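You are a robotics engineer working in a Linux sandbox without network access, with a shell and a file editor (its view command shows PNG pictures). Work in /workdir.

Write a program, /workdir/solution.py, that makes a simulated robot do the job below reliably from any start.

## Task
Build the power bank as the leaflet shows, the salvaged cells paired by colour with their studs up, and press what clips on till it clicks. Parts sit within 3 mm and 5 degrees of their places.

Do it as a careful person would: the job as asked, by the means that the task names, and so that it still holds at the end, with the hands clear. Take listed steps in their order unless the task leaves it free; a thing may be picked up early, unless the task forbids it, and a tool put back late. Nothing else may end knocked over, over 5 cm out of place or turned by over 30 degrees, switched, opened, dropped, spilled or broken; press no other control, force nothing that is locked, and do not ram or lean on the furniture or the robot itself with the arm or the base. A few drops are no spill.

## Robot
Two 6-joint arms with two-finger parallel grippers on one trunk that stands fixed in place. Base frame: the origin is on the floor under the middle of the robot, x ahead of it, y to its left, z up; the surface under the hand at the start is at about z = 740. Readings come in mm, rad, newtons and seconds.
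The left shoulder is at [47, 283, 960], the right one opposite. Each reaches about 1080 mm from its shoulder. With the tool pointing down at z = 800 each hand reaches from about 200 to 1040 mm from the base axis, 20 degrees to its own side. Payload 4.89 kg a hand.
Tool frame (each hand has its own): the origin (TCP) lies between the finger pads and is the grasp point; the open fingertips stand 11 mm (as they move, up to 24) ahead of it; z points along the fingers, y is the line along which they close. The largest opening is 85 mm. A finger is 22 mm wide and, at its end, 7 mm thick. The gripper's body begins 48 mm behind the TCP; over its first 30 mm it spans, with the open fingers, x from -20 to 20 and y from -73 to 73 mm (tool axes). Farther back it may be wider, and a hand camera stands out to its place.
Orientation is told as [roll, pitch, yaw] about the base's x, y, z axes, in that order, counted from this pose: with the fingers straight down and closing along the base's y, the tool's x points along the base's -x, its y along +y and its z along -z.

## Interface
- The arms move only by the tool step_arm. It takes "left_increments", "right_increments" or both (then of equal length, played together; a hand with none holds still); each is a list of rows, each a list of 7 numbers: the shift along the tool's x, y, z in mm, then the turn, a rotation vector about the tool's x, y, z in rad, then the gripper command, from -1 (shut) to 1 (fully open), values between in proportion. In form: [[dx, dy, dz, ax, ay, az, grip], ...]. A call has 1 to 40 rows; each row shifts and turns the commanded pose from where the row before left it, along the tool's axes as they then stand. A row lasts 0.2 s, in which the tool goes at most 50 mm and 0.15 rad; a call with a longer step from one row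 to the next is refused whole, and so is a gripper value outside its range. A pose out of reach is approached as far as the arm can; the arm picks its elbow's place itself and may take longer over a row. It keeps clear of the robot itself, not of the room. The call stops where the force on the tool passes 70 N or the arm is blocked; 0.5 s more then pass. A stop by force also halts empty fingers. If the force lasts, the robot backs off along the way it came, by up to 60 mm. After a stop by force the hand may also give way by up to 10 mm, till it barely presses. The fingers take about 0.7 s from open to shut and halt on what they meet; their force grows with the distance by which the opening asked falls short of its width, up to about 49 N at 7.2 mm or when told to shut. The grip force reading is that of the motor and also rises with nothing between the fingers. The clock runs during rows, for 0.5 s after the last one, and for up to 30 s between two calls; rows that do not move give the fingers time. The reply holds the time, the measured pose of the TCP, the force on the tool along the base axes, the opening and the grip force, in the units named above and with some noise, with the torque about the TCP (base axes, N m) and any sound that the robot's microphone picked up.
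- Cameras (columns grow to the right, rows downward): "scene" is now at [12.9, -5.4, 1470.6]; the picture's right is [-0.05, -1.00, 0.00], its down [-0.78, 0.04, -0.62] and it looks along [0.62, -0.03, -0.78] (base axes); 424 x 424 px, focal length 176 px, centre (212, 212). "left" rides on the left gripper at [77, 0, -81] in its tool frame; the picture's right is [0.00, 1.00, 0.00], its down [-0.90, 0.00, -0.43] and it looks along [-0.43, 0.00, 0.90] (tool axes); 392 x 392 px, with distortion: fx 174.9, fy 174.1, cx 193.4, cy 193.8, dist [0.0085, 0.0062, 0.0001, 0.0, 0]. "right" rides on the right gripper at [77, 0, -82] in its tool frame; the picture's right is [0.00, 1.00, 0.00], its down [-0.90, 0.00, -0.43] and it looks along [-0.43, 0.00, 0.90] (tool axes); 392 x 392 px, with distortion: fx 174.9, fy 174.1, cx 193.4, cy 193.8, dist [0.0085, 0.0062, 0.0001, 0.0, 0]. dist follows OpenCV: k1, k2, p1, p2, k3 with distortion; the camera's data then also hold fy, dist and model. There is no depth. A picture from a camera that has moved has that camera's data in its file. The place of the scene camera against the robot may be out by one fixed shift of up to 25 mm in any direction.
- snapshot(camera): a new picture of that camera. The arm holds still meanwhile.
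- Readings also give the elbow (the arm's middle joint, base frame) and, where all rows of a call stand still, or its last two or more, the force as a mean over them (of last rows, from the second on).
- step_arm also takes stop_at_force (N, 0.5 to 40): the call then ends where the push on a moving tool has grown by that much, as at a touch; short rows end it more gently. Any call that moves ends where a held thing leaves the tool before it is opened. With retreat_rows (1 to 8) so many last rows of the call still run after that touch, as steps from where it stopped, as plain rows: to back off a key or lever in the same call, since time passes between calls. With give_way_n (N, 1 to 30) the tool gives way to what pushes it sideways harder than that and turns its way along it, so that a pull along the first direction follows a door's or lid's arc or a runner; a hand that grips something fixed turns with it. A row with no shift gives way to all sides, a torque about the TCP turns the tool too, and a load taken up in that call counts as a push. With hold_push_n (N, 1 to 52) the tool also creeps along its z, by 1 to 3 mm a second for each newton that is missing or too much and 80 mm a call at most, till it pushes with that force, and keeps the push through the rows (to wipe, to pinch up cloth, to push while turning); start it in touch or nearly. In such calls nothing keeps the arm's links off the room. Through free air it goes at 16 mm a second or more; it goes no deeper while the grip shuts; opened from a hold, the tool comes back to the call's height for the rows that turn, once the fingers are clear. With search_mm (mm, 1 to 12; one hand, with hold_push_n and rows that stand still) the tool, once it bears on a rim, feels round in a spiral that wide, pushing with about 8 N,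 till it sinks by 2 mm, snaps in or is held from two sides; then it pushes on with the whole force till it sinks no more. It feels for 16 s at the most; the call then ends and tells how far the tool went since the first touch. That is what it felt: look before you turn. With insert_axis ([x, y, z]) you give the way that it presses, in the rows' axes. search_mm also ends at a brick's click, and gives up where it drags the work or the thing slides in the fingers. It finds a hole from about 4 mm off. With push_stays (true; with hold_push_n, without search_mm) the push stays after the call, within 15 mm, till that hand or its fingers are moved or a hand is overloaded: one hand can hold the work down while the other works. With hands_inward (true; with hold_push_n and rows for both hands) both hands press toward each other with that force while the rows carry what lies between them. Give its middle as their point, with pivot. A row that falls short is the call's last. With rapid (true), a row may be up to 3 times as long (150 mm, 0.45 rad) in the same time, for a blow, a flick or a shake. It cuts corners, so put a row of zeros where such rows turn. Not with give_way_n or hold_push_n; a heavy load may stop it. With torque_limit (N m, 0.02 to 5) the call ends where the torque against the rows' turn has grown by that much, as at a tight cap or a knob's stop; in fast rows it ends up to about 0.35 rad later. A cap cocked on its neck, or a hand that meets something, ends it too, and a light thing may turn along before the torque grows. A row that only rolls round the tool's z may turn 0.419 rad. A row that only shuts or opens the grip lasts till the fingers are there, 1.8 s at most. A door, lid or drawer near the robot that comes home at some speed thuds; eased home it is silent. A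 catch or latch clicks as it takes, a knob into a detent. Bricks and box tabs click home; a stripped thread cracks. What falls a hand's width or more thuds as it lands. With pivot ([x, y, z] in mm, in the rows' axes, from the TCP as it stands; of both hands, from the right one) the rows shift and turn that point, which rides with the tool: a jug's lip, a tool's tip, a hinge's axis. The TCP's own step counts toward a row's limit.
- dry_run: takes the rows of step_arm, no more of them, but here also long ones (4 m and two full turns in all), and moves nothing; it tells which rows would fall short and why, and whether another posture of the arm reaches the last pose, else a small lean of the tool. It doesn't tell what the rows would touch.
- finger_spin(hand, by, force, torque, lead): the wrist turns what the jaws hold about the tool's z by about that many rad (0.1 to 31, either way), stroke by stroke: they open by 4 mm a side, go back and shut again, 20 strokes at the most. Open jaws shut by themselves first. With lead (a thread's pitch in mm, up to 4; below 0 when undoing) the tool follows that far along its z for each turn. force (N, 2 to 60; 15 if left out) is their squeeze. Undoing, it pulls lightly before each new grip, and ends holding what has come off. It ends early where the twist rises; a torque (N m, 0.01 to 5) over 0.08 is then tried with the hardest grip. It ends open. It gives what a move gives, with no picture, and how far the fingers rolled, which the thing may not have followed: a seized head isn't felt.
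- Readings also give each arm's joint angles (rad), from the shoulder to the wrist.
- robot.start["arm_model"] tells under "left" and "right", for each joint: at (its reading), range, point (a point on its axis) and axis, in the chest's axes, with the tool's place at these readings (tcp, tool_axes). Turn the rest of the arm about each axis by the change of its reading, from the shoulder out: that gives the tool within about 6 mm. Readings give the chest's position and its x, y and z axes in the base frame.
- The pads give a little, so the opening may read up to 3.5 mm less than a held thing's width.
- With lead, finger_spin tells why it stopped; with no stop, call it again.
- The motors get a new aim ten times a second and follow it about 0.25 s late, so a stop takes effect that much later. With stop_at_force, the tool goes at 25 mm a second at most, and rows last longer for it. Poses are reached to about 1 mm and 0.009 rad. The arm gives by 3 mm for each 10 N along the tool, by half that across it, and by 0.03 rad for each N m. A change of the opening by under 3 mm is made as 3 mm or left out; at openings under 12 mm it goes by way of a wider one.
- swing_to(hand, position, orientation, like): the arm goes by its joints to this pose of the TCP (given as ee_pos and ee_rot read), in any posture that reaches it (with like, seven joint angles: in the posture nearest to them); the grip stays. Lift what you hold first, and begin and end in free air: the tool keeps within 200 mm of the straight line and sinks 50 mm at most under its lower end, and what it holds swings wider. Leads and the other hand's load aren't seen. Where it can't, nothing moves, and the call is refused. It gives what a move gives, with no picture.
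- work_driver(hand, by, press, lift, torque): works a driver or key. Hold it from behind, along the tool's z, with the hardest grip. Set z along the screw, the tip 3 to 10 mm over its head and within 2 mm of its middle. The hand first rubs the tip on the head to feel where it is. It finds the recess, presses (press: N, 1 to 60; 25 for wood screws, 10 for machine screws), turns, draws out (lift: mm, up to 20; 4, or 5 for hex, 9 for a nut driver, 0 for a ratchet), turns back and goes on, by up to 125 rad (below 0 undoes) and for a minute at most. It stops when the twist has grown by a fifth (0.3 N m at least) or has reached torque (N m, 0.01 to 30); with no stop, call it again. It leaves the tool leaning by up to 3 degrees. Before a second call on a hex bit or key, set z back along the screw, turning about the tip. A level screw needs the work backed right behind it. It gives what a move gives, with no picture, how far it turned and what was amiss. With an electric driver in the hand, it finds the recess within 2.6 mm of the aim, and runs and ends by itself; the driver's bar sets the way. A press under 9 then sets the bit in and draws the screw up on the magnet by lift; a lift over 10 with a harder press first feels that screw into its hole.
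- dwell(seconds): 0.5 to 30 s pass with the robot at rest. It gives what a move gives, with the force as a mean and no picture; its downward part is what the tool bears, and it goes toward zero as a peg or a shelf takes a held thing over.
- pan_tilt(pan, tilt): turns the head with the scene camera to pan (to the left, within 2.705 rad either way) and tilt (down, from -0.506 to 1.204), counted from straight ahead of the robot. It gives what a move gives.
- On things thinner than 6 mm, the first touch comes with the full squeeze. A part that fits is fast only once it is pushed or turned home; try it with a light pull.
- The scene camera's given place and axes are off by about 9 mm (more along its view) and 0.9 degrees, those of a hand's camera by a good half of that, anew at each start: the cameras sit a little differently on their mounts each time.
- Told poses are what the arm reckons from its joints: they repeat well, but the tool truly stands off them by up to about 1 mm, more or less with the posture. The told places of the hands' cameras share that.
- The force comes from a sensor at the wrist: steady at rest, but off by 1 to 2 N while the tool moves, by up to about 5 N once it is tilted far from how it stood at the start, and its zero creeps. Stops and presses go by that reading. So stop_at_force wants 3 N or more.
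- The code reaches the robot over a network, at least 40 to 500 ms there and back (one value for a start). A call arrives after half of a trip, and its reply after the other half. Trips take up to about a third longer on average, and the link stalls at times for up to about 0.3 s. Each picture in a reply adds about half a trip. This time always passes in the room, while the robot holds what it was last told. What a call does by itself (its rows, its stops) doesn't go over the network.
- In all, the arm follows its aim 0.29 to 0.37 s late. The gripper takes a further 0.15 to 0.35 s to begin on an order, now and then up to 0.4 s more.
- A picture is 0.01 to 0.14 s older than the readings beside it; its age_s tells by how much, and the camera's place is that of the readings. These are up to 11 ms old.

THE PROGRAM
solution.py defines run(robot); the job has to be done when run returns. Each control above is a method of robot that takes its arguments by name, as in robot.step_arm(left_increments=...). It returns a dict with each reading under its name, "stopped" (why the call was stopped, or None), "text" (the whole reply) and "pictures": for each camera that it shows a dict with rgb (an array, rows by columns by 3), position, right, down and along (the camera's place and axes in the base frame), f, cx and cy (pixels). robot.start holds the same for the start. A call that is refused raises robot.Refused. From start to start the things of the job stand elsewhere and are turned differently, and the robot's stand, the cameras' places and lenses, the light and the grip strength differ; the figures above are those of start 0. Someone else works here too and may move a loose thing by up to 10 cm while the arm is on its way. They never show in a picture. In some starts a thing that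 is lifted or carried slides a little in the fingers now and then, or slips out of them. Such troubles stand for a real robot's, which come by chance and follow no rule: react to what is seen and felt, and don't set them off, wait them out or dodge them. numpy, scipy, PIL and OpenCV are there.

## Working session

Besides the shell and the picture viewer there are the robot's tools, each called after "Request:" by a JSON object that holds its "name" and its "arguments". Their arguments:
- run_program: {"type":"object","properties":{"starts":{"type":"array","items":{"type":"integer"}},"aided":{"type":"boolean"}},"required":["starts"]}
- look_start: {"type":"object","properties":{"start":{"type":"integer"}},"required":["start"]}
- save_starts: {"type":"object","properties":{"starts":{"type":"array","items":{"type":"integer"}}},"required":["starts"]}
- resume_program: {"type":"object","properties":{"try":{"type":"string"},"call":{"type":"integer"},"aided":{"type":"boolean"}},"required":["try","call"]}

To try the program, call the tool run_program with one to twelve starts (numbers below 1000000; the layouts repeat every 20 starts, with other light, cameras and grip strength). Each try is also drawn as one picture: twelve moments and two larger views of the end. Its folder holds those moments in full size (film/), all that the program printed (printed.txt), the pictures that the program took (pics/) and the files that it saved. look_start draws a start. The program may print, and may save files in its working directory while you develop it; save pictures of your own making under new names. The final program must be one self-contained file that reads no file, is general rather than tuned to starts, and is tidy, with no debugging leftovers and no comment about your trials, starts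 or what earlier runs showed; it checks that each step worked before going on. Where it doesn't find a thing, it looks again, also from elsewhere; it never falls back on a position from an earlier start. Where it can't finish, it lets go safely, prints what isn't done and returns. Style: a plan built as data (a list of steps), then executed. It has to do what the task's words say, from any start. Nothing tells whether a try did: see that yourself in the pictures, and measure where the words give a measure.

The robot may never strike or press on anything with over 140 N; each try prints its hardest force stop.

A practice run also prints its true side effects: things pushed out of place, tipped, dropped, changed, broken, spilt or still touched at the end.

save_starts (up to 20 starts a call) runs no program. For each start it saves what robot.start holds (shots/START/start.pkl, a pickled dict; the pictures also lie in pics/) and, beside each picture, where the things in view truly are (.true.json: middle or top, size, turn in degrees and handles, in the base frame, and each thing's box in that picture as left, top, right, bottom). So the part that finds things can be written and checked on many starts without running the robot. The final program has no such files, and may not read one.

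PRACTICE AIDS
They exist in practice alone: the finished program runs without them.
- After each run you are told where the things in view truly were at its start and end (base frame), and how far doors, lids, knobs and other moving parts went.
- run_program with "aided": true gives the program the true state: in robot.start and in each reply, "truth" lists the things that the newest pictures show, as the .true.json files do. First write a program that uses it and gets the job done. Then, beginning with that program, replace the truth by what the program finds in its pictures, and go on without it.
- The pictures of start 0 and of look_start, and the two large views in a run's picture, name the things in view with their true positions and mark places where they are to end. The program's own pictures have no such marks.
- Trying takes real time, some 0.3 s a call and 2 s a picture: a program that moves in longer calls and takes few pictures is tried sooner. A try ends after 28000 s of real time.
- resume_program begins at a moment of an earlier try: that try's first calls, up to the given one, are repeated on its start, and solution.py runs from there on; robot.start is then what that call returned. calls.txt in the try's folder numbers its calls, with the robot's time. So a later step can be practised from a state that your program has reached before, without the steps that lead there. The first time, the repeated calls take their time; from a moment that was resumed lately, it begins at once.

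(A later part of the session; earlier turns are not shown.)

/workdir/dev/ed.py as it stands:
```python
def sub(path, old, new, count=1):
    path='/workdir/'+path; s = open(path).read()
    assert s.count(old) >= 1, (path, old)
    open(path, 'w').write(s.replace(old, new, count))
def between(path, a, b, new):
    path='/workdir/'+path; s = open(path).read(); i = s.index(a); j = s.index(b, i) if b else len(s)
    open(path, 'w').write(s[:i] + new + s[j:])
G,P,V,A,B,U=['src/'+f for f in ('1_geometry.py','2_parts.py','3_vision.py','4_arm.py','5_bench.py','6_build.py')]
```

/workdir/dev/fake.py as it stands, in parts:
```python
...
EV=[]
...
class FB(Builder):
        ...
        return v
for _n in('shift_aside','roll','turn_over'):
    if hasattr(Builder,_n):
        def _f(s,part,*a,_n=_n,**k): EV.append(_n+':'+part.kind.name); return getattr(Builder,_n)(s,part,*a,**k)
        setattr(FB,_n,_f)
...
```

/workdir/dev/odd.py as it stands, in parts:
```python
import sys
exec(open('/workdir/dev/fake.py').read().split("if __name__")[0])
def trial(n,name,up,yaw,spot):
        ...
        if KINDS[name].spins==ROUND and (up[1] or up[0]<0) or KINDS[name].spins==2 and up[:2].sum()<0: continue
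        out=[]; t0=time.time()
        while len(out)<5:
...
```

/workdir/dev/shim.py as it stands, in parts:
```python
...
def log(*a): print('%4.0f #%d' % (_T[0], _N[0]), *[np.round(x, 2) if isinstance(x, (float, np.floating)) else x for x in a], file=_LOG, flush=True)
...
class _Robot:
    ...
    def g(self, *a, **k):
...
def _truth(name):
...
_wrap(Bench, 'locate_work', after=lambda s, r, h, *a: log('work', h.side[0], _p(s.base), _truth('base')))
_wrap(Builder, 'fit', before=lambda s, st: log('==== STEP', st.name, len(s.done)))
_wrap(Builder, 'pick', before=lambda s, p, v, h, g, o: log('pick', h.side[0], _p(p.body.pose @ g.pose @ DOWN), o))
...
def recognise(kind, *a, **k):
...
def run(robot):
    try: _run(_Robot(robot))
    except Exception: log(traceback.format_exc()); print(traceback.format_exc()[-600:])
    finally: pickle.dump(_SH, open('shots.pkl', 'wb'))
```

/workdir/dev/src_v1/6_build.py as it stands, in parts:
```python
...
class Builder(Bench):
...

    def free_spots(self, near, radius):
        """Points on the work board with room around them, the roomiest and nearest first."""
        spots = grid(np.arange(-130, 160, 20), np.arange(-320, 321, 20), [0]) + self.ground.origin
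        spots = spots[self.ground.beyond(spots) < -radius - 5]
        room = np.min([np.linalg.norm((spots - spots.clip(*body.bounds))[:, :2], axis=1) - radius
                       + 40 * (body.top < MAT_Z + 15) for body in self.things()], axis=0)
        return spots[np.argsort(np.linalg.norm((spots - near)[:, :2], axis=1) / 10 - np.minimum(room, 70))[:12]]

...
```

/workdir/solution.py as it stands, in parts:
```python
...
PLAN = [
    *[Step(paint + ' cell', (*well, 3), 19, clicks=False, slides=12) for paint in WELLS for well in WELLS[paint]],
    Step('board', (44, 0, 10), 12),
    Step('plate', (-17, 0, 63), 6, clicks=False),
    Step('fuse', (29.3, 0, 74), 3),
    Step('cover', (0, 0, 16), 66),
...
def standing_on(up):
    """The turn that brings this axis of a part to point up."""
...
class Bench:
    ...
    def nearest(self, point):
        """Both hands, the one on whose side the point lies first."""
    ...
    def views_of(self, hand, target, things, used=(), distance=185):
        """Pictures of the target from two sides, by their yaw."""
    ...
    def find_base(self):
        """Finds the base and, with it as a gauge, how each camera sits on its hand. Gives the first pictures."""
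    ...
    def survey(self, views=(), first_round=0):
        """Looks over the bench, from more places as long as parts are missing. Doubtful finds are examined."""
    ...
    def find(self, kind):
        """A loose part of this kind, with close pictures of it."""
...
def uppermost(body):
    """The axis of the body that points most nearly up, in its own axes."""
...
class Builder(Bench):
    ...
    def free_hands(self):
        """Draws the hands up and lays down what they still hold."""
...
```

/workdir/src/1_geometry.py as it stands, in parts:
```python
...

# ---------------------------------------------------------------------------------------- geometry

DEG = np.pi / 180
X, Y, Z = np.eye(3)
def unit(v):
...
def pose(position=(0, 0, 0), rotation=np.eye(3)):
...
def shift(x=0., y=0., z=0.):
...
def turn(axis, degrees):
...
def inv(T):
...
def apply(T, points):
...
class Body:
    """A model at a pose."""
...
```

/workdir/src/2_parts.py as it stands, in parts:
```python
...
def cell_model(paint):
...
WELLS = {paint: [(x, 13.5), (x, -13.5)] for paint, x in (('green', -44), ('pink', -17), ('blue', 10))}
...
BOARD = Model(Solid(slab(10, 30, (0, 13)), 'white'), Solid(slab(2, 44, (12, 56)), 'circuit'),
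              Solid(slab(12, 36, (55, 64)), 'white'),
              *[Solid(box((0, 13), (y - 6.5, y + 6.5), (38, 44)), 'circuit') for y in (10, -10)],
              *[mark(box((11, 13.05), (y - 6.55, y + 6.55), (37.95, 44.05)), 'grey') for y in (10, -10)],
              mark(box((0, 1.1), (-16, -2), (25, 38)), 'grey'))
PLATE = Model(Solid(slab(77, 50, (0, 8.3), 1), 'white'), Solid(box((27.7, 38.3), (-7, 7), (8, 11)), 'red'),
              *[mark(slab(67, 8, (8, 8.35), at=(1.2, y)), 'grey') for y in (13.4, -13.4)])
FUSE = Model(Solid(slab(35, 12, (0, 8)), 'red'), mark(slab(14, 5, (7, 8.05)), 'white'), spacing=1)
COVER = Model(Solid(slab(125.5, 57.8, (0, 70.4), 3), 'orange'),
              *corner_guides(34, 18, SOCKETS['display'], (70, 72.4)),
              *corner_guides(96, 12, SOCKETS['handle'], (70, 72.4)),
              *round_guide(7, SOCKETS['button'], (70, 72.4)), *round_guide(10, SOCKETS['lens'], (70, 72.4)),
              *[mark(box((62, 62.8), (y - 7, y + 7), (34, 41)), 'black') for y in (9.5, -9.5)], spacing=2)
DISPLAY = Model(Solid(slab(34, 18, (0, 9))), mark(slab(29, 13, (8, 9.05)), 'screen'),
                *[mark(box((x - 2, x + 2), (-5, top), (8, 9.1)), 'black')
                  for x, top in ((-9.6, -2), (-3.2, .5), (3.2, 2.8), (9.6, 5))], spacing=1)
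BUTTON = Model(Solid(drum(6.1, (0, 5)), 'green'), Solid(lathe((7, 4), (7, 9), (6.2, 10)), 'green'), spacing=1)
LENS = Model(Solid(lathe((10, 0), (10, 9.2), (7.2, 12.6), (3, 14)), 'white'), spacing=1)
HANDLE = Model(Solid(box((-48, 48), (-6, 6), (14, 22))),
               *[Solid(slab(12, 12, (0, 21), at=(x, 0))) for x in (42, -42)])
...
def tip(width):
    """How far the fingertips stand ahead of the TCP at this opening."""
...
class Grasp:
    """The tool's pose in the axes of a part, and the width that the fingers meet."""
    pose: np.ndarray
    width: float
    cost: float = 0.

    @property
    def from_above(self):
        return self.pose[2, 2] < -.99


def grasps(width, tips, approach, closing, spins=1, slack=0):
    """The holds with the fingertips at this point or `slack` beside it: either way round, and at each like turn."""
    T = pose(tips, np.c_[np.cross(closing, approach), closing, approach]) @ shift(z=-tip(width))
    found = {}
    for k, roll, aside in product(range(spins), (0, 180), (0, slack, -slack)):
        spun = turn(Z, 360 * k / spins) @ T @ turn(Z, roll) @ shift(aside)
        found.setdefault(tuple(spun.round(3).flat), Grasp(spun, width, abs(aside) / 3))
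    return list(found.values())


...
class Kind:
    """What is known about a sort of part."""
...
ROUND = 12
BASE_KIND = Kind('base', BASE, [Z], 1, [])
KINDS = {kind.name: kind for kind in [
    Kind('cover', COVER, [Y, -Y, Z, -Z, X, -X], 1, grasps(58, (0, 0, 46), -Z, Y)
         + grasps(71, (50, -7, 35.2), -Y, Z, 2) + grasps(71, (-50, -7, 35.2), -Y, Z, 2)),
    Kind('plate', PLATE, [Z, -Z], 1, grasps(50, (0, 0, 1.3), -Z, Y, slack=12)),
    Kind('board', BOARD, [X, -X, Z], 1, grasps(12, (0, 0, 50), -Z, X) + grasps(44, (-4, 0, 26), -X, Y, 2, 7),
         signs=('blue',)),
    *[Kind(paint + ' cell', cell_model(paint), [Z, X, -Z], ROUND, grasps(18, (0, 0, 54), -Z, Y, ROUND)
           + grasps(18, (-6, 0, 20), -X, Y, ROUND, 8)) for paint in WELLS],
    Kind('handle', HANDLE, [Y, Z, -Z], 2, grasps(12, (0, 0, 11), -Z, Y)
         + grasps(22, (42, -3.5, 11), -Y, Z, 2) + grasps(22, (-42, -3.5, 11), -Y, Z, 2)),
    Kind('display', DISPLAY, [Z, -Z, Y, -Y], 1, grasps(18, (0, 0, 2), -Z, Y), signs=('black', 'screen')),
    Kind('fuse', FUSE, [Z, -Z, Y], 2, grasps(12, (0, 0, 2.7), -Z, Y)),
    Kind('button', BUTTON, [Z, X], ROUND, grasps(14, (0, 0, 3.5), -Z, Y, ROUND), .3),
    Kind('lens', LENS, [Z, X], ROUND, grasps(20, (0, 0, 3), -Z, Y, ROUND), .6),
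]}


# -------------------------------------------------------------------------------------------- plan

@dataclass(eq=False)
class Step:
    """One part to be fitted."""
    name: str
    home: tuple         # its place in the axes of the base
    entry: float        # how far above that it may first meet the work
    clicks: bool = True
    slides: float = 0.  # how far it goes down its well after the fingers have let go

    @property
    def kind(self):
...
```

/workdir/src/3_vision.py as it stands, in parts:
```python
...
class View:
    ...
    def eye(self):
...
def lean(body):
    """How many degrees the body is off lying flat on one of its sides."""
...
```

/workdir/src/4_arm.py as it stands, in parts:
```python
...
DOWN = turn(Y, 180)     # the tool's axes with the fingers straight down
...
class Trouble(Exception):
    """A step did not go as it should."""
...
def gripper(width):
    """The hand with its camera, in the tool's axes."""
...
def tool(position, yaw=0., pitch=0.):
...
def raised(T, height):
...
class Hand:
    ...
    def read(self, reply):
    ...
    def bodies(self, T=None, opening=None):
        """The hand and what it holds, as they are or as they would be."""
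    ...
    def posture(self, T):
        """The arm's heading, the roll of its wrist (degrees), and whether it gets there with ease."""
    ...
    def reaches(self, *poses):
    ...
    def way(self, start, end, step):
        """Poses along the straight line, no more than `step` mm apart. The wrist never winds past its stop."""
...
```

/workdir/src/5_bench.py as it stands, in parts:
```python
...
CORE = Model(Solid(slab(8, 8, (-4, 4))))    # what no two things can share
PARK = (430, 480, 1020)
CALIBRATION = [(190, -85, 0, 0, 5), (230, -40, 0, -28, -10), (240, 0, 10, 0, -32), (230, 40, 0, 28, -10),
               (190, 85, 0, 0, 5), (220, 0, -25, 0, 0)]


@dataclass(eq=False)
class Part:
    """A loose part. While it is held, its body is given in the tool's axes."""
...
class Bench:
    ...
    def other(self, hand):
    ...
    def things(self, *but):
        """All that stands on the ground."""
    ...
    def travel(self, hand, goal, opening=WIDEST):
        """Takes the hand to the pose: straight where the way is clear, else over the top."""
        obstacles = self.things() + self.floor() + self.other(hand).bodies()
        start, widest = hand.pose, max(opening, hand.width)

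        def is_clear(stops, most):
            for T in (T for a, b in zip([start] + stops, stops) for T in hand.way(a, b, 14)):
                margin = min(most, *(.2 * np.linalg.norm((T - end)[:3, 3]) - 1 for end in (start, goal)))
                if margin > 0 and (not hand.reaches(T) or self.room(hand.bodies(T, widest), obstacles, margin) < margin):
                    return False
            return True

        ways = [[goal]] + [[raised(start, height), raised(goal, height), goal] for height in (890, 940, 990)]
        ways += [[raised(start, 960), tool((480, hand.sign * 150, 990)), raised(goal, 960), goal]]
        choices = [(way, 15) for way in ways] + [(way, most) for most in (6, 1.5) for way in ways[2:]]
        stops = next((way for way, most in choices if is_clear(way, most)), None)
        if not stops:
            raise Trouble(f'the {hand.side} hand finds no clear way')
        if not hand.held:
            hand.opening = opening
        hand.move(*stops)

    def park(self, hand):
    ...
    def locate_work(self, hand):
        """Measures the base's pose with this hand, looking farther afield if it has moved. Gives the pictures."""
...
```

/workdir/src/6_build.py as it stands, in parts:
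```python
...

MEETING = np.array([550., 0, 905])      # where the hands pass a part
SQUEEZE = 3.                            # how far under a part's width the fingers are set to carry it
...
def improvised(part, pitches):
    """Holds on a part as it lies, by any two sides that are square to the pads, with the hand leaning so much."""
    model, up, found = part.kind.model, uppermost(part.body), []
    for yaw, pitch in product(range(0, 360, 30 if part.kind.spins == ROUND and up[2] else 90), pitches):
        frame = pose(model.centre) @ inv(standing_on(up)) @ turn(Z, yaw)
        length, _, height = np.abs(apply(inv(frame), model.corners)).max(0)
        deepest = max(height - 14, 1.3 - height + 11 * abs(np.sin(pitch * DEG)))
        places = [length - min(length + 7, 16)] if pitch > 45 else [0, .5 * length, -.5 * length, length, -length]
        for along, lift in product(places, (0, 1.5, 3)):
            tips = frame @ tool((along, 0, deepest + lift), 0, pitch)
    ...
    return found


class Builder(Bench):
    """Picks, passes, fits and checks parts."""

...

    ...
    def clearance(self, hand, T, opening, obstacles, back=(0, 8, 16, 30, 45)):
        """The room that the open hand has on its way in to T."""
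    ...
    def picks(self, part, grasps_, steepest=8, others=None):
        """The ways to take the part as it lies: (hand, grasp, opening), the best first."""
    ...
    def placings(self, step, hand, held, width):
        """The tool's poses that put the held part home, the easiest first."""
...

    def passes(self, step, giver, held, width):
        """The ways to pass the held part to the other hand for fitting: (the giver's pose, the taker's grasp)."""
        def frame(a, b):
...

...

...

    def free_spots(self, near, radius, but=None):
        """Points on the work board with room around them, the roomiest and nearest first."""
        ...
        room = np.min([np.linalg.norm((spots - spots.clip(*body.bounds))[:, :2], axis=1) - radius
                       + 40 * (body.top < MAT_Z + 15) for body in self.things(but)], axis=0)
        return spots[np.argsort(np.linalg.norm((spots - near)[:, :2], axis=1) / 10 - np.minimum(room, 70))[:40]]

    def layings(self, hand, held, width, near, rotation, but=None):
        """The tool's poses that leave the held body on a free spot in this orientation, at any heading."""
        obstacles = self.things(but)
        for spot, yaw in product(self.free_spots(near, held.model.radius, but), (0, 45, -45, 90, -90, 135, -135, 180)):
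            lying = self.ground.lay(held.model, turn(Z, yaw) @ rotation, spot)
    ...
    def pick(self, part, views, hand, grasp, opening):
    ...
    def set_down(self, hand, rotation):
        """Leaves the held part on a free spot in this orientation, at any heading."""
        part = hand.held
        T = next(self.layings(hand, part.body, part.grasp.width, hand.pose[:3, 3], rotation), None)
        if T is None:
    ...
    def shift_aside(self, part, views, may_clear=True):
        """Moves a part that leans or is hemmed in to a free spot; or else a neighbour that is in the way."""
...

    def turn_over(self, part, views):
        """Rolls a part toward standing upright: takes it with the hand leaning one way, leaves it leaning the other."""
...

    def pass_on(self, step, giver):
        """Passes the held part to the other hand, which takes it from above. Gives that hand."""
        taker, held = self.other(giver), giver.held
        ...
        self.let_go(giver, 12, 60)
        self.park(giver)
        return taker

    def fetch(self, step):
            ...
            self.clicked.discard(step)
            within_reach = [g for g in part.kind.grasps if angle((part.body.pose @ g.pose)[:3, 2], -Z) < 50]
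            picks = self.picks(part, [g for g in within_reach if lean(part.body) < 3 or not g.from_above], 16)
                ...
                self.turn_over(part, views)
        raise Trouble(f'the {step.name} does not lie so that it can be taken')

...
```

```bash
cd /workdir && cp -r src dev/src_v3 && cat > /tmp/e.py <<'E'
exec(open('/workdir/dev/ed.py').read())
sub(P,"""    cost: float = 0.

    @property""","""    cost: float = 0.
    interim: bool = False       # good for taking the part over and laying it down, not for fitting it

    @property""")
between(P,"def grasps(","@dataclass(eq=False)\nclass Kind",'''def grasps(width, tips, approach, closing, spins=1, beside=(0,), interim=False):
    """The holds with the fingertips this far beside a point: either way round, and at each like turn about z."""
    T = pose(tips, np.c_[np.cross(closing, approach), closing, approach]) @ shift(z=-tip(width))
    found = {}
    for k, roll, aside, side in product(range(spins), (0, 180), beside, (1, -1)):
        spun = turn(Z, 360 * k / spins) @ T @ turn(Z, roll) @ shift(side * aside)
        found.setdefault(tuple(spun.round(3).flat), Grasp(spun, width, aside / 3, interim))
    return list(found.values())


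''')
between(P,"KINDS = {","\n\n# ----------------------------------------------------------------------------","""KINDS = {kind.name: kind for kind in [
    Kind('cover', COVER, [Y, -Y, Z, -Z, X, -X], 1,
         grasps(58, (0, 0, 46), -Z, Y) + grasps(71, (0, -7, 35.2), -Y, Z, 2, [50])
         + grasps(58, (0, 0, 24), Z, Y) + grasps(58, (38, 0, 25), -X, Y, 2)),
    Kind('plate', PLATE, [Z, -Z], 1,
         grasps(50, (0, 0, 1.3), -Z, Y, 1, [0, 12]) + grasps(50, (0, 0, 8.5), Z, Y, 1, [27])),
    Kind('board', BOARD, [X, -X, Z], 1,
         grasps(12, (0, 0, 50), -Z, X) + grasps(44, (-4, 0, 26), -X, Y, 2, [0, 7]), signs=('blue',)),
    *[Kind(paint + ' cell', cell_model(paint), [Z, X, -Z], ROUND,
           grasps(18, (0, 0, 54), -Z, Y, ROUND) + grasps(18, (-6, 0, 20), -X, Y, ROUND, [0, 8])
           + grasps(18, (0, 0, 14), Z, Y, ROUND)) for paint in WELLS],
    Kind('handle', HANDLE, [Y, Z, -Z], 2,
         grasps(12, (0, 0, 11), -Z, Y) + grasps(22, (0, -3.5, 11), -Y, Z, 2, [42])
         + grasps(12, (0, 0, 14), Z, Y, 1, [42])),
    Kind('display', DISPLAY, [Z, -Z, Y, -Y], 1,
         grasps(18, (0, 0, 2), -Z, Y) + grasps(18, (0, 0, 2), -Z, Y, 1, [11], interim=True)
         + grasps(18, (0, 0, 7.3), Z, Y, 1, [15]) + grasps(9, (0, -3, 4.5), -Y, Z, 2, [15]), signs=('black', 'screen')),
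    Kind('fuse', FUSE, [Z, -Z, Y], 2,
         grasps(12, (0, 0, 2.7), -Z, Y) + grasps(12, (0, 0, 2), -Z, Y, 1, [11], interim=True)
         + grasps(12, (0, 0, 6.3), Z, Y, 1, [15]) + grasps(8, (0, -3, 4), -Y, Z, 2, [15])),
    Kind('button', BUTTON, [Z, X, -Z], ROUND,
         grasps(14, (0, 0, 3.5), -Z, Y, ROUND) + grasps(14, (0, 0, 5.5), -Z, Y, ROUND, interim=True)
         + grasps(12.2, (0, 0, 3.5), Z, Y, ROUND) + grasps(12.2, (-5, 0, -7.5), -X, Y, ROUND), .3),
    Kind('lens', LENS, [Z, X, -Z], ROUND,
         grasps(20, (0, 0, 3), -Z, Y, ROUND) + grasps(20, (0, 0, 5.6), -Z, Y, ROUND, interim=True)
         + grasps(20, (0, 0, 3.6), Z, Y, ROUND) + grasps(20, (-6, 0, -7.4), -X, Y, ROUND), .6),
]}
""")
between(U,"MEETING = ","SQUEEZE","")
between(U,"ROLL = ","ASIDE","")
sub(U,"""        places = [length - min(length + 7, 16)] if pitch > 45 else [0, .5 * length, -.5 * length, length, -length]
        for along, lift in product(places, (0, 1.5, 3)):""","""        for along, lift in product(length * np.array([0, .5, -.5, 1, -1]), (0, 1.5, 3)):""")
sub(U,"class Builder(Bench):",'''def meetings(giver, toward):
    """The giver's turns, set at the place where the hands meet, for a taker coming in this way (the giver's axes)."""
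    def frame(a, b):
        return np.c_[unit(a + b), unit(a - b), unit(np.cross(a, b))]

    if abs(toward[2]) < .4:
        return [pose((550, 0, 905), frame(unit((0, -giver.sign, -1)), unit((0, giver.sign, -1))) @ frame(Z, toward).T)]
    return [shift(510, 0, 980) @ turn(Z, yaw) @ turn(X, -90 * giver.sign) @ turn(Z, roll) @ DOWN
            for yaw, roll in product((38, -38), (0, 90, -90)) if toward[2] < -.9]


class Builder(Bench):''')
between(U,"    def passes(","    def free_spots",'''    def can_fit(self, step, hand, grasp):
        return not grasp.interim and bool(self.placings(step, hand, inv(grasp.pose), grasp.width))

    def passes(self, step, giver, held, width):
        """The ways to pass the held part so that the other hand has it from above: (giver's pose, taker's grasp)."""
        taker, found = self.other(giver), []
        for grasp in [grasp for grasp in step.kind.grasps if grasp.from_above]:
            toward, ways = (held @ grasp.pose)[:3, 2], []
            for meeting in meetings(giver, toward):
                T = meeting @ pose(-apply(held, step.kind.model.centre))
                taking = T @ held @ grasp.pose
                if giver.reaches(T, T @ shift(z=-60)) and taker.reaches(taking, taking @ shift(z=-60)):
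                    ways.append((abs(taker.posture(taking)[1]) + abs(giver.posture(T)[1]), T, taking))
            for strain, T, taking in sorted(ways, key=lambda way: way[0])[:1]:
                room = self.clearance(taker, taking, grasp.width + 14, [Body(gripper(round(width) + 8), T)])
                if room > (1.2 if grasp.interim else 2) and (grasp.interim or self.can_fit(step, taker, grasp)):
                    found.append((strain - 20 * room + 300 * grasp.interim, T, grasp))
        return [way[1:] for way in sorted(found, key=lambda way: way[0])]

    def leads_home(self, step, hand, grasp):
        """Whether the part, held like this, can be fitted at once or passed on."""
        if grasp.from_above:
            return self.can_fit(step, hand, grasp)
        return bool(self.passes(step, hand, inv(grasp.pose), grasp.width))

''')
between(U,"    def turn_over(","    def pass_on(","")
sub(U,"    def free_spots(self, near, radius, but=None):","    def free_spots(self, near, radius):")
sub(U,"for body in self.things(but)], axis=0)","for body in self.things()], axis=0)")
sub(U,"    def layings(self, hand, held, width, near, rotation, but=None):","    def layings(self, hand, held, width, rotation):")
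sub(U,"""        obstacles = self.things(but)
        for spot, yaw in product(self.free_spots(near, held.model.radius, but), (0, 45, -45, 90, -90, 135, -135, 180)):""",
"""        obstacles, spots = self.things(), self.free_spots(hand.pose[:3, 3], held.model.radius)
        for spot, yaw in product(spots, (0, 45, -45, 90, -90, 135, -135, 180)):""")
sub(U,"part.grasp.width, hand.pose[:3, 3], rotation), None)","part.grasp.width, rotation), None)")
between(U,"            within_reach = ","        raise Trouble(f'the {step.name} does not lie so",'''            picks = self.picks(part, [g for g in part.kind.grasps if lean(part.body) < 3 or not g.from_above], 16)
            hand, grasp, opening = next((pick for pick in picks if self.leads_home(step, *pick[:2])), [None] * 3)
            if not hand:
                self.shift_aside(part, views)
                continue
            fitter = hand if grasp.from_above else self.other(hand)
            if self.seen_by is not fitter:
                self.locate_work(fitter)
            self.pick(part, views, hand, grasp, opening)
            if fitter is not hand:
                self.pass_on(step, hand)
            if not fitter.held.grasp.interim:
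                return fitter
            self.set_down(fitter, np.eye(4))
''')
sub(U,'''which takes it from above. Gives that hand."""''','''which takes it from above."""''')
sub(U,"        self.park(giver)\n        return taker\n","        self.park(giver)\n")
sub('dev/fake.py',"('shift_aside','roll','turn_over')","('shift_aside','pass_on')")
sub('dev/fake.py',"EV.append(_n+':'+part.kind.name)","(_n=='shift_aside' or 'odd' in sys.argv[0]) and EV.append(_n+':'+part.kind.name)")
sub('dev/odd.py',"        out=[]; t0","        if not any((up==r).all() for r in KINDS[name].rests): continue\n        out=[]; t0")
E
python3 /tmp/e.py && ./mk dev && (timeout 550 python3 dev/odd.py 1 green_cell board plate fuse handle > v/o1.txt 2>&1 & timeout 550 python3 dev/odd.py 2 cover display button lens > v/o2.txt 2>&1; wait); cat v/o1.txt v/o2.txt | cut -c1-200
```

```text
1770 solution.py
green cell [1 0 0] 14s pass_ | shift+pass_ | pass_ | pass_ | pass_
green cell [0 0 1] 2s ok | ok | ok | ok | ok
/workdir/src/4_arm.py:118: UserWarning: Gimbal lock detected. Setting third angle to zero since it is not possible to uniquely determine all angles.
  reply = self.play(poses + poses[-1:])
/workdir/src/4_arm.py:132: UserWarning: Gimbal lock detected. Setting third angle to zero since it is not possible to uniquely determine all angles.
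  return bool(self.play(self.way(self.pose, T, step), stop_at_force=force)['stopped'])
/workdir/src/4_arm.py:136: UserWarning: Gimbal lock detected. Setting third angle to zero since it is not possible to uniquely determine all angles.
  self.play([self.pose] * 3)
green cell [ 0  0 -1] 3s pass_+FAIL the left hand finds no clear way @17,-6,86,-39 | pass_+FAIL the left hand finds no clear way @3,32,-192,87 | pass_+FAIL the left hand finds no clear way @9,118,83,8
board [1 0 0] 4s pass_ | pass_ | shift+pass_ | pass_ | pass_
board [-1  0  0] 6s pass_ | pass_ | pass_ | pass_ | shift+pass_
board [0 0 1] 2s ok | ok | ok | ok | ok
plate [0 0 1] 4s shift+FAIL the right hand finds no clear way @3,163,-151,5 | ok | ok | ok | shift
plate [ 0  0 -1] 2s pass_+FAIL the right hand finds no clear way @5,54,-6,-233 | pass_+FAIL the right hand finds no clear way @0,67,-150,-57 | pass_+FAIL the left hand finds no clear way @8,-173,-174,
fuse [0 1 0] 5s pass_ | pass_ | pass_ | pass_ | pass_
fuse [0 0 1] 2s ok | ok | ok | ok | ok
fuse [ 0  0 -1] 3s pass_+FAIL the right hand finds no clear way @19,50,-185,-216 | pass_+FAIL the right hand finds no clear way @4,15,-132,139 | pass_+FAIL the right hand finds no clear way @18,149,-3
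handle [0 1 0] 2s pass_ | pass_ | pass_ | pass_ | pass_
handle [0 0 1] 4s shift | ok | ok | ok | ok
handle [ 0  0 -1] 2s pass_+FAIL the left hand finds no clear way @6,171,-146,57 | pass_+FAIL the left hand finds no clear way @7,-147,-133,246 | pass_+FAIL the right hand finds no clear way @0,82,78,-
cover [1 0 0] 2s pass_ | pass_ | FAIL the left hand finds no clear way @1,-126,-62,85 | pass_ | pass_
cover [-1  0  0] 2s pass_ | pass_ | pass_ | pass_ | pass_
cover [0 1 0] 3s pass_ | pass_ | pass_ | pass_ | pass_
cover [ 0 -1  0] 3s pass_ | pass_ | pass_ | pass_ | pass_
cover [0 0 1] 2s ok | ok | ok | ok | ok
/workdir/src/4_arm.py:118: UserWarning: Gimbal lock detected. Setting third angle to zero since it is not possible to uniquely determine all angles.
  reply = self.play(poses + poses[-1:])
/workdir/src/4_arm.py:132: UserWarning: Gimbal lock detected. Setting third angle to zero since it is not possible to uniquely determine all angles.
  return bool(self.play(self.way(self.pose, T, step), stop_at_force=force)['stopped'])
/workdir/src/4_arm.py:136: UserWarning: Gimbal lock detected. Setting third angle to zero since it is not possible to uniquely determine all angles.
  self.play([self.pose] * 3)
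cover [ 0  0 -1] 2s pass_+FAIL the right hand finds no clear way @4,-119,-151,-34 | pass_+FAIL the left hand finds no clear way @19,35,116,232 | pass_+FAIL the right hand finds no clear way @19,-97,-1
display [0 1 0] 4s pass_ | pass_ | pass_ | pass_ | pass_
display [ 0 -1  0] 4s pass_ | pass_ | pass_ | pass_ | pass_
display [0 0 1] 3s ok | ok | ok | ok | shift
display [ 0  0 -1] 7s pass_+FAIL the right hand finds no clear way @19,150,61,-78 | pass_+FAIL the left hand finds no clear way @2,-92,-182,-14 | shift+pass_+FAIL the left hand finds no clear way @7,1
button [1 0 0] 8s shift+pass_ | pass_ | pass_ | pass_ | shift+pass_
button [0 0 1] 3s ok | ok | ok | ok | ok
button [ 0  0 -1] 3s pass_+FAIL the right hand finds no clear way @7,-176,-138,-243 | pass_+FAIL the left hand finds no clear way @5,-95,-145,41 | pass_+FAIL the left hand finds no clear way @18,-107,
lens [1 0 0] 3s pass_ | pass_ | pass_ | pass_ | pass_
lens [0 0 1] 3s shift | ok | ok | ok | ok
lens [ 0  0 -1] 3s pass_+FAIL the left hand finds no clear way @10,-171,-173,-45 | pass_+FAIL the left hand finds no clear way @12,-137,-55,176 | pass_+FAIL the right hand finds no clear way @5,107,11
```

```bash
cd /workdir && cat >> dev/opp.py <<'E'
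print()
for yaw in (38,-38):
  for roll in (0,45,-45,90,-90,135,-135,180):
    T=shift(510,0,980)@turn(Z,yaw)@turn(X,-90)@turn(Z,roll)@DOWN@shift(z=-20)
    o=[]
    for st in (tool((430,480,1020)),tool((600,100,960),60),tool((600,100,960),-60)):
        W=L.way(st,T,30); r=[L.posture(t)[1] for t in W]; o.append('%s %.0f..%.0f'%(all(L.reaches(t) for t in W),min(r),max(r)))
    print(yaw,roll,T[:3,2].round(2),'cam',T[:3,0].round(1),'%.0f'%L.posture(T)[1],L.posture(T)[2],o)
E
python3 dev/opp.py | tail -16; TB=1 python3 dev/odd.py 1 handle 2>&1 | grep -A1 "in pass_on" | grep -v "^--" | head -8
```

```text
38 0 [ 0.62 -0.79 -0.  ] cam [-0.8 -0.6 -0. ] 90 True ['False -28..90', 'True 71..90', 'True -38..90']
38 45 [ 0.62 -0.79 -0.  ] cam [-0.6 -0.4  0.7] 135 True ['False -26..135', 'True 79..135', 'True -38..135']
38 -45 [ 0.62 -0.79  0.  ] cam [-0.6 -0.4 -0.7] 45 True ['False -30..45', 'True 44..75', 'True -40..45']
38 90 [ 0.62 -0.79 -0.  ] cam [ 0. -0.  1.] 180 False ['False -26..180', 'False 81..180', 'False -37..180']
38 -90 [ 0.62 -0.79  0.  ] cam [-0. -0. -1.] 0 True ['False -41..0', 'True 0..74', 'True -42..0']
38 135 [ 0.62 -0.79 -0.  ] cam [0.6 0.4 0.7] -135 True ['False -135..-34', 'True -135..73', 'True -135..-46']
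38 -135 [ 0.62 -0.79  0.  ] cam [ 0.6  0.4 -0.7] -45 True ['False -61..-33', 'True -45..74', 'True -56..-44']
38 180 [ 0.62 -0.79 -0.  ] cam [0.8 0.6 0. ] -90 True ['False -90..-34', 'True -90..74', 'True -90..-45']
-38 0 [-0.62 -0.79 -0.  ] cam [-0.8  0.6 -0. ] -90 True ['True -90..-30', 'True -90..74', 'True -90..-42']
-38 45 [-0.62 -0.79 -0.  ] cam [-0.6  0.4  0.7] -45 True ['True -45..-17', 'True -45..75', 'True -45..-27']
-38 -45 [-0.62 -0.79  0.  ] cam [-0.6  0.4 -0.7] -135 True ['True -135..-32', 'True -135..73', 'True -135..-44']
-38 90 [-0.62 -0.79 -0.  ] cam [-0. -0.  1.] 0 True ['True -25..11', 'True 0..76', 'True -39..4']
-38 -90 [-0.62 -0.79  0.  ] cam [-0. -0. -1.] 180 False ['False -171..180', 'False -172..180', 'False -171..180']
-38 135 [-0.62 -0.79 -0.  ] cam [ 0.6 -0.4  0.7] 45 True ['True -25..48', 'True 45..80', 'True -38..45']
-38 -135 [-0.62 -0.79  0.  ] cam [ 0.6 -0.4 -0.7] 135 True ['False -174..179', 'False -180..173', 'False -174..178']
-38 180 [-0.62 -0.79 -0.  ] cam [ 0.8 -0.6  0. ] 90 True ['True -25..90', 'True 81..102', 'True -38..90']
  File "/workdir/src/6_build.py", line 246, in pass_on
    self.park(giver)
  File "/workdir/src/6_build.py", line 246, in pass_on
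    self.park(giver)
  File "/workdir/src/6_build.py", line 246, in pass_on
    self.park(giver)
  File "/workdir/src/6_build.py", line 227, in pass_on
    views = [self.look(taker, stance) for stance in stances[:1] + stances[-1:]]
```

```bash
cd /workdir && cat > /tmp/e.py <<'E'
exec(open('/workdir/dev/ed.py').read())
sub(B,"        ways += [[raised(start, 960), tool((480, hand.sign * 150, 990)), raised(goal, 960), goal]]\n",
"        ways += [[raised(start, 960), tool((x, hand.sign * y, z)), raised(goal, 960), goal] for x, y, z in DETOURS]\n")
sub(B,"PARK = (430, 480, 1020)\n","PARK = (430, 480, 1020)\nDETOURS = [(480, 150, 990), (600, 300, 1020)]\n")
sub(U,"(0, 90, -90)) if","(0, 50, -50)) if")
E
python3 /tmp/e.py && ./mk dev && sed -i 's/        out=\[\]; t0/        if os.environ.get("UD") and up[2]>=0: continue\n        out=[]; t0/' dev/odd.py && (UD=1 timeout 550 python3 dev/odd.py 1 green_cell plate fuse handle > v/o1.txt 2>&1 & UD=1 timeout 550 python3 dev/odd.py 2 cover display button lens > v/o2.txt 2>&1; wait); cat v/o1.txt v/o2.txt | cut -c1-200
```

```text
1771 solution.py
green cell [ 0  0 -1] 3s pass_+FAIL the right hand finds no clear way @9,162,-154,224 | pass_+FAIL the right hand finds no clear way @10,-68,-65,164 | pass_+FAIL the left hand finds no clear way @5,18
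plate [ 0  0 -1] 23s pass_ | shift+pass_+FAIL the left hand finds no clear way @4,-86,69,5 | pass_+FAIL the left hand finds no clear way @11,4,41,-176 | pass_+FAIL the left hand finds no clear way @10
fuse [ 0  0 -1] 2s pass_+FAIL the right hand finds no clear way @4,130,80,-14 | pass_+FAIL the left hand finds no clear way @17,-81,-198,73 | pass_+FAIL the left hand finds no clear way @17,-6,86,-39 
handle [ 0  0 -1] 2s pass_+FAIL the left hand finds no clear way @18,-92,46,-144 | pass_+FAIL the left hand finds no clear way @17,-157,64,-168 | pass_ | pass_+FAIL the right hand finds no clear way @
cover [ 0  0 -1] 3s pass_+FAIL the left hand finds no clear way @16,-73,61,-204 | pass_+FAIL the left hand finds no clear way @5,36,33,-156 | pass_+FAIL the right hand finds no clear way @1,-126,-62,8
display [ 0  0 -1] 2s pass_+FAIL the left hand finds no clear way @10,73,-54,199 | pass_+FAIL the left hand finds no clear way @11,-118,-142,52 | pass_+FAIL the left hand finds no clear way @3,-173,67
button [ 0  0 -1] 3s pass_+FAIL the right hand finds no clear way @4,-73,97,142 | pass_+FAIL the right hand finds no clear way @1,-73,-197,164 | pass_+FAIL the right hand finds no clear way @0,-140,-1
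lens [ 0  0 -1] 4s pass_+FAIL the left hand finds no clear way @17,-104,-59,-99 | pass_+FAIL the right hand finds no clear way @9,-159,-133,32 | pass_+FAIL the right hand finds no clear way @19,97,-18
```

```bash
cd /workdir && cat > dev/dbg.py <<'E'
import sys
sys.argv=['odd.py','1']
exec(open('/workdir/dev/odd.py').read())
_t=FB.travel
def tr(s,hand,goal,*a):
    try: _t(s,hand,goal,*a)
    except Trouble:
        print(traceback.extract_stack(limit=3)[0].name,traceback.extract_stack(limit=3)[1].name,hand.side,hand.pose[:3,3].round(),hand.pose[:3,2].round(1),'->',goal[:3,3].round(),goal[:3,2].round(1))
        W=hand.way(hand.pose,goal,60); ob=s.other(hand).bodies()
        print('   ',[(int(hand.posture(T)[1]),int(hand.reaches(T)),int(s.room(hand.bodies(T,85),ob,20))) for T in W])
        raise
FB.travel=tr
for a in ((4,'fuse',-Z,130,[80,-14]),(17,'fuse',-Z,-81,[-198,73]),(16,'cover',-Z,-73,[61,-204]),(4,'button',-Z,-73,[97,142])):
    print(trial(*a))
E
python3 dev/dbg.py 2>&1 | cut -c1-300
```

```text
pass_on look right [ 430. -480. 1020.] [ 0.  0. -1.] -> [456. -81. 972.] [0.6 0.8 0. ]
    [(38, 1, 20), (47, 1, 20), (55, 1, 20), (64, 1, 20), (72, 1, 20), (80, 1, 20), (88, 1, 20), (95, 1, 20), (101, 1, 20), (107, 0, 20), (112, 0, 20), (115, 0, 20), (116, 0, 20), (114, 0, 20), (112, 0, 20), (109, 0, 20), (107, 0, 20), (107, 0, 20), (110, 1, 20)]
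['pass_', 'FAIL the right hand finds no clear way']
pass_on park left [467.  70. 991.] [ 0.6 -0.8 -0. ] -> [ 430.  480. 1020.] [ 0.  0. -1.]
    [(26, 0, 20), (6, 0, 20), (-12, 0, 20), (-24, 0, 20), (-29, 1, 20), (-31, 1, 20), (-32, 1, 20), (-31, 1, 20), (-30, 1, 20)]
['pass_', 'FAIL the left hand finds no clear way']
pass_on look left [ 430.  480. 1020.] [ 0.  0. -1.] -> [445.  83. 980.] [ 0.6 -0.8  0. ]
    [(-32, 1, 20), (-34, 1, 20), (-36, 1, 20), (-37, 1, 20), (-36, 0, 20), (-31, 0, 20), (-19, 0, 20), (-1, 0, 20), (18, 0, 20), (30, 1, 20)]
['pass_', 'FAIL the left hand finds no clear way']
pass_on look right [ 430. -480. 1020.] [ 0. -0. -1.] -> [450. -77. 980.] [0.6 0.8 0. ]
    [(36, 1, 20), (42, 1, 20), (47, 1, 20), (53, 1, 20), (57, 1, 20), (59, 0, 20), (59, 0, 20), (55, 0, 20), (46, 0, 20), (34, 0, 20), (24, 0, 20), (19, 1, 20)]
['pass_', 'FAIL the right hand finds no clear way']
```

```bash
cd /workdir && sed -i 's/shift(510, 0, 980)/shift(590, 0, 980)/' src/6_build.py && ./mk dev && (UD=1 timeout 550 python3 dev/odd.py 1 green_cell plate fuse handle > v/o1.txt 2>&1 & UD=1 timeout 550 python3 dev/odd.py 2 cover display button lens > v/o2.txt 2>&1; wait); cat v/o1.txt v/o2.txt | cut -c1-200
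```

```text
1771 solution.py
green cell [ 0  0 -1] 3s pass_ | pass_ | pass_ | pass_ | pass_
plate [ 0  0 -1] 24s pass_ | shift+pass_ | pass_ | pass_ | pass_
fuse [ 0  0 -1] 5s pass_ | pass_ | pass_ | pass_ | pass_
handle [ 0  0 -1] 2s pass_ | pass_ | pass_ | pass_ | pass_
cover [ 0  0 -1] 3s pass_ | pass_ | pass_ | pass_ | pass_
display [ 0  0 -1] 4s pass_ | pass_ | pass_ | pass_ | pass_
/workdir/src/4_arm.py:118: UserWarning: Gimbal lock detected. Setting third angle to zero since it is not possible to uniquely determine all angles.
  reply = self.play(poses + poses[-1:])
/workdir/src/4_arm.py:132: UserWarning: Gimbal lock detected. Setting third angle to zero since it is not possible to uniquely determine all angles.
  return bool(self.play(self.way(self.pose, T, step), stop_at_force=force)['stopped'])
/workdir/src/4_arm.py:136: UserWarning: Gimbal lock detected. Setting third angle to zero since it is not possible to uniquely determine all angles.
  self.play([self.pose] * 3)
button [ 0  0 -1] 3s pass_ | pass_ | pass_ | pass_ | pass_
lens [ 0  0 -1] 5s pass_ | pass_ | pass_ | pass_ | pass_
```

```bash
cd /workdir && cat > dev/x3.py <<'E'


import types, dataclasses
class Odd(Grasp):
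    from_above = True
def upset(B, name, up):
    """bring an upright part into an odd rest"""
    kind = KINDS[name]; part, views = B.find(kind)
    targets = [Odd(g.pose, g.width, 0, True) for g in kind.grasps if g.pose[:3, 2] @ up < -.9]
    st = types.SimpleNamespace(name=name, kind=dataclasses.replace(kind, grasps=targets))
    for _ in range(2):
        pick = next((p for p in B.picks(part, [g for g in kind.grasps if g.from_above]) if B.passes(st, p[0], inv(p[1].pose), p[1].width)), None)
        if pick and lean(part.body) < 3: break
        B.shift_aside(part, views); part, views = B.find(kind)
    B.pick(part, views, *pick); B.pass_on(st, pick[0]); B.set_down(B.other(pick[0]), standing_on(up))
def study(B, name, up):
    global flips
    kind = KINDS[name]; part = next(p for p in B.loose if p.kind is kind)
    hand = B.nearest(part.body.centre)[0]; others = B.things(part)
    for d in (185, 135):
        V = list(B.views_of(hand, part.body.centre, others, distance=d).values())
        log('STUDY', name, up, d, len(V), _truth(name)); 
        if V: M = recognise(kind, V, part.body.centre, B.ground, others); log('   best up', uppermost(M[0].body))
    rests, f = kind.rests, flips
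    kind.rests = [up]; flips = lambda k, b: [x for x in f(k, b) if x.pose[2, :3] @ up > .5]
    try:
        part, views = B.find(kind)
    finally: kind.rests, flips = rests, f
    step = next(s for s in PLAN if s.name == name)
    pick = next(p for p in B.picks(part, kind.grasps, 16) if B.leads_home(step, *p[:2]))
    B.pick(part, views, *pick); B.pass_on(step, pick[0]); B.set_down(B.other(pick[0]), np.eye(4))
    B.find(kind)
JOBS = [('display', -Z), ('button', -Z), ('lens', -Z), ('fuse', -Z), ('plate', -Z)]
def run(robot):
    B = Builder(_Robot(robot)); B.survey(B.find_base())
    for name, up in JOBS:
        log('==== STEP', name, up)
        try:
            upset(B, name, up); study(B, name, up)
        except Exception:
            log(traceback.format_exc()[-400:])
            try: B.free_hands()
            except Exception: log(traceback.format_exc()[-400:])
    pickle.dump(_SH, open('shots.pkl', 'wb'))
E
cat src/*.py dev/shim.py dev/x3.py > solution.py; python3 -m py_compile solution.py
```

```text
(no output)
```

Request:
{"name": "run_program", "arguments": {"starts": [0], "aided": true}}

```text
start 0: the program ran to its end; ended at 463 s after 181 calls; force stops 0; side effects: none; picture: runs/023_start0/film.png
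truly, at the start (base frame, mm): green round cell middle [577.0, 244.0, 778.0], turned -47.0 degrees; green round cell middle [669.0, 119.0, 778.0], turned -23.0 degrees; pink round cell middle [600.0, 283.0, 778.0], turned -109.0 degrees; pink round cell middle [559.0, 160.0, 778.0], turned -90.0 degrees; blue round cell middle [672.0, 259.0, 778.0], turned -100.0 degrees; blue round cell middle [630.0, 192.0, 778.0], turned 39.0 degrees; white contact plate middle [764.0, 276.0, 751.0], turned -118.0 degrees; blue power board middle [640.0, -108.0, 755.0], turned -158.0 degrees; red fuse link middle [423.0, 119.0, 744.0], turned -153.0 degrees; orange power bank cover middle [666.0, -279.0, 775.0], turned -14.0 degrees; charge display middle [760.0, -99.0, 750.0], turned -19.0 degrees; green power button middle [768.0, 192.0, 751.0], turned 176.0 degrees; white torch lens middle [791.0, -45.0, 753.0], turned -24.0 degrees; black carrying handle middle [552.0, -186.0, 752.0], turned 27.0 degrees; power bank base middle [649.0, 0.0, 757.0], turned -90.0 degrees; beige work board middle [759.0, 0.0, 747.0], turned -90.0 degrees
truly, at the end (base frame, mm): green round cell middle [577.0, 244.0, 778.0], turned -47.0 degrees; green round cell middle [669.0, 119.0, 778.0], turned -23.0 degrees; pink round cell middle [600.0, 283.0, 778.0], turned -109.0 degrees; pink round cell middle [559.0, 160.0, 778.0], turned -90.0 degrees; blue round cell middle [672.0, 259.0, 778.0], turned -100.0 degrees; blue round cell middle [630.0, 192.0, 778.0], turned 39.0 degrees; white contact plate middle [737.0, 180.0, 751.0], turned -180.0 degrees; blue power board middle [640.0, -108.0, 755.0], turned -158.0 degrees; orange power bank cover middle [666.0, -279.0, 775.0], turned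 -14.0 degrees; charge display middle [539.0, -20.0, 750.0], turned 0.0 degrees; white torch lens middle [519.0, -80.0, 753.0], turned -54.0 degrees; black carrying handle middle [552.0, -186.0, 752.0], turned 27.0 degrees; beige work board middle [759.0, 0.0, 747.0], turned -90.0 degrees; power bank base middle [649.0, 0.0, 757.0], turned -90.0 degrees; leaflet middle [918.0, 0.0, 879.0], turned -90.0 degrees; black barrel plug middle [458.0, -504.0, 745.0], turned -90.0 degrees
```

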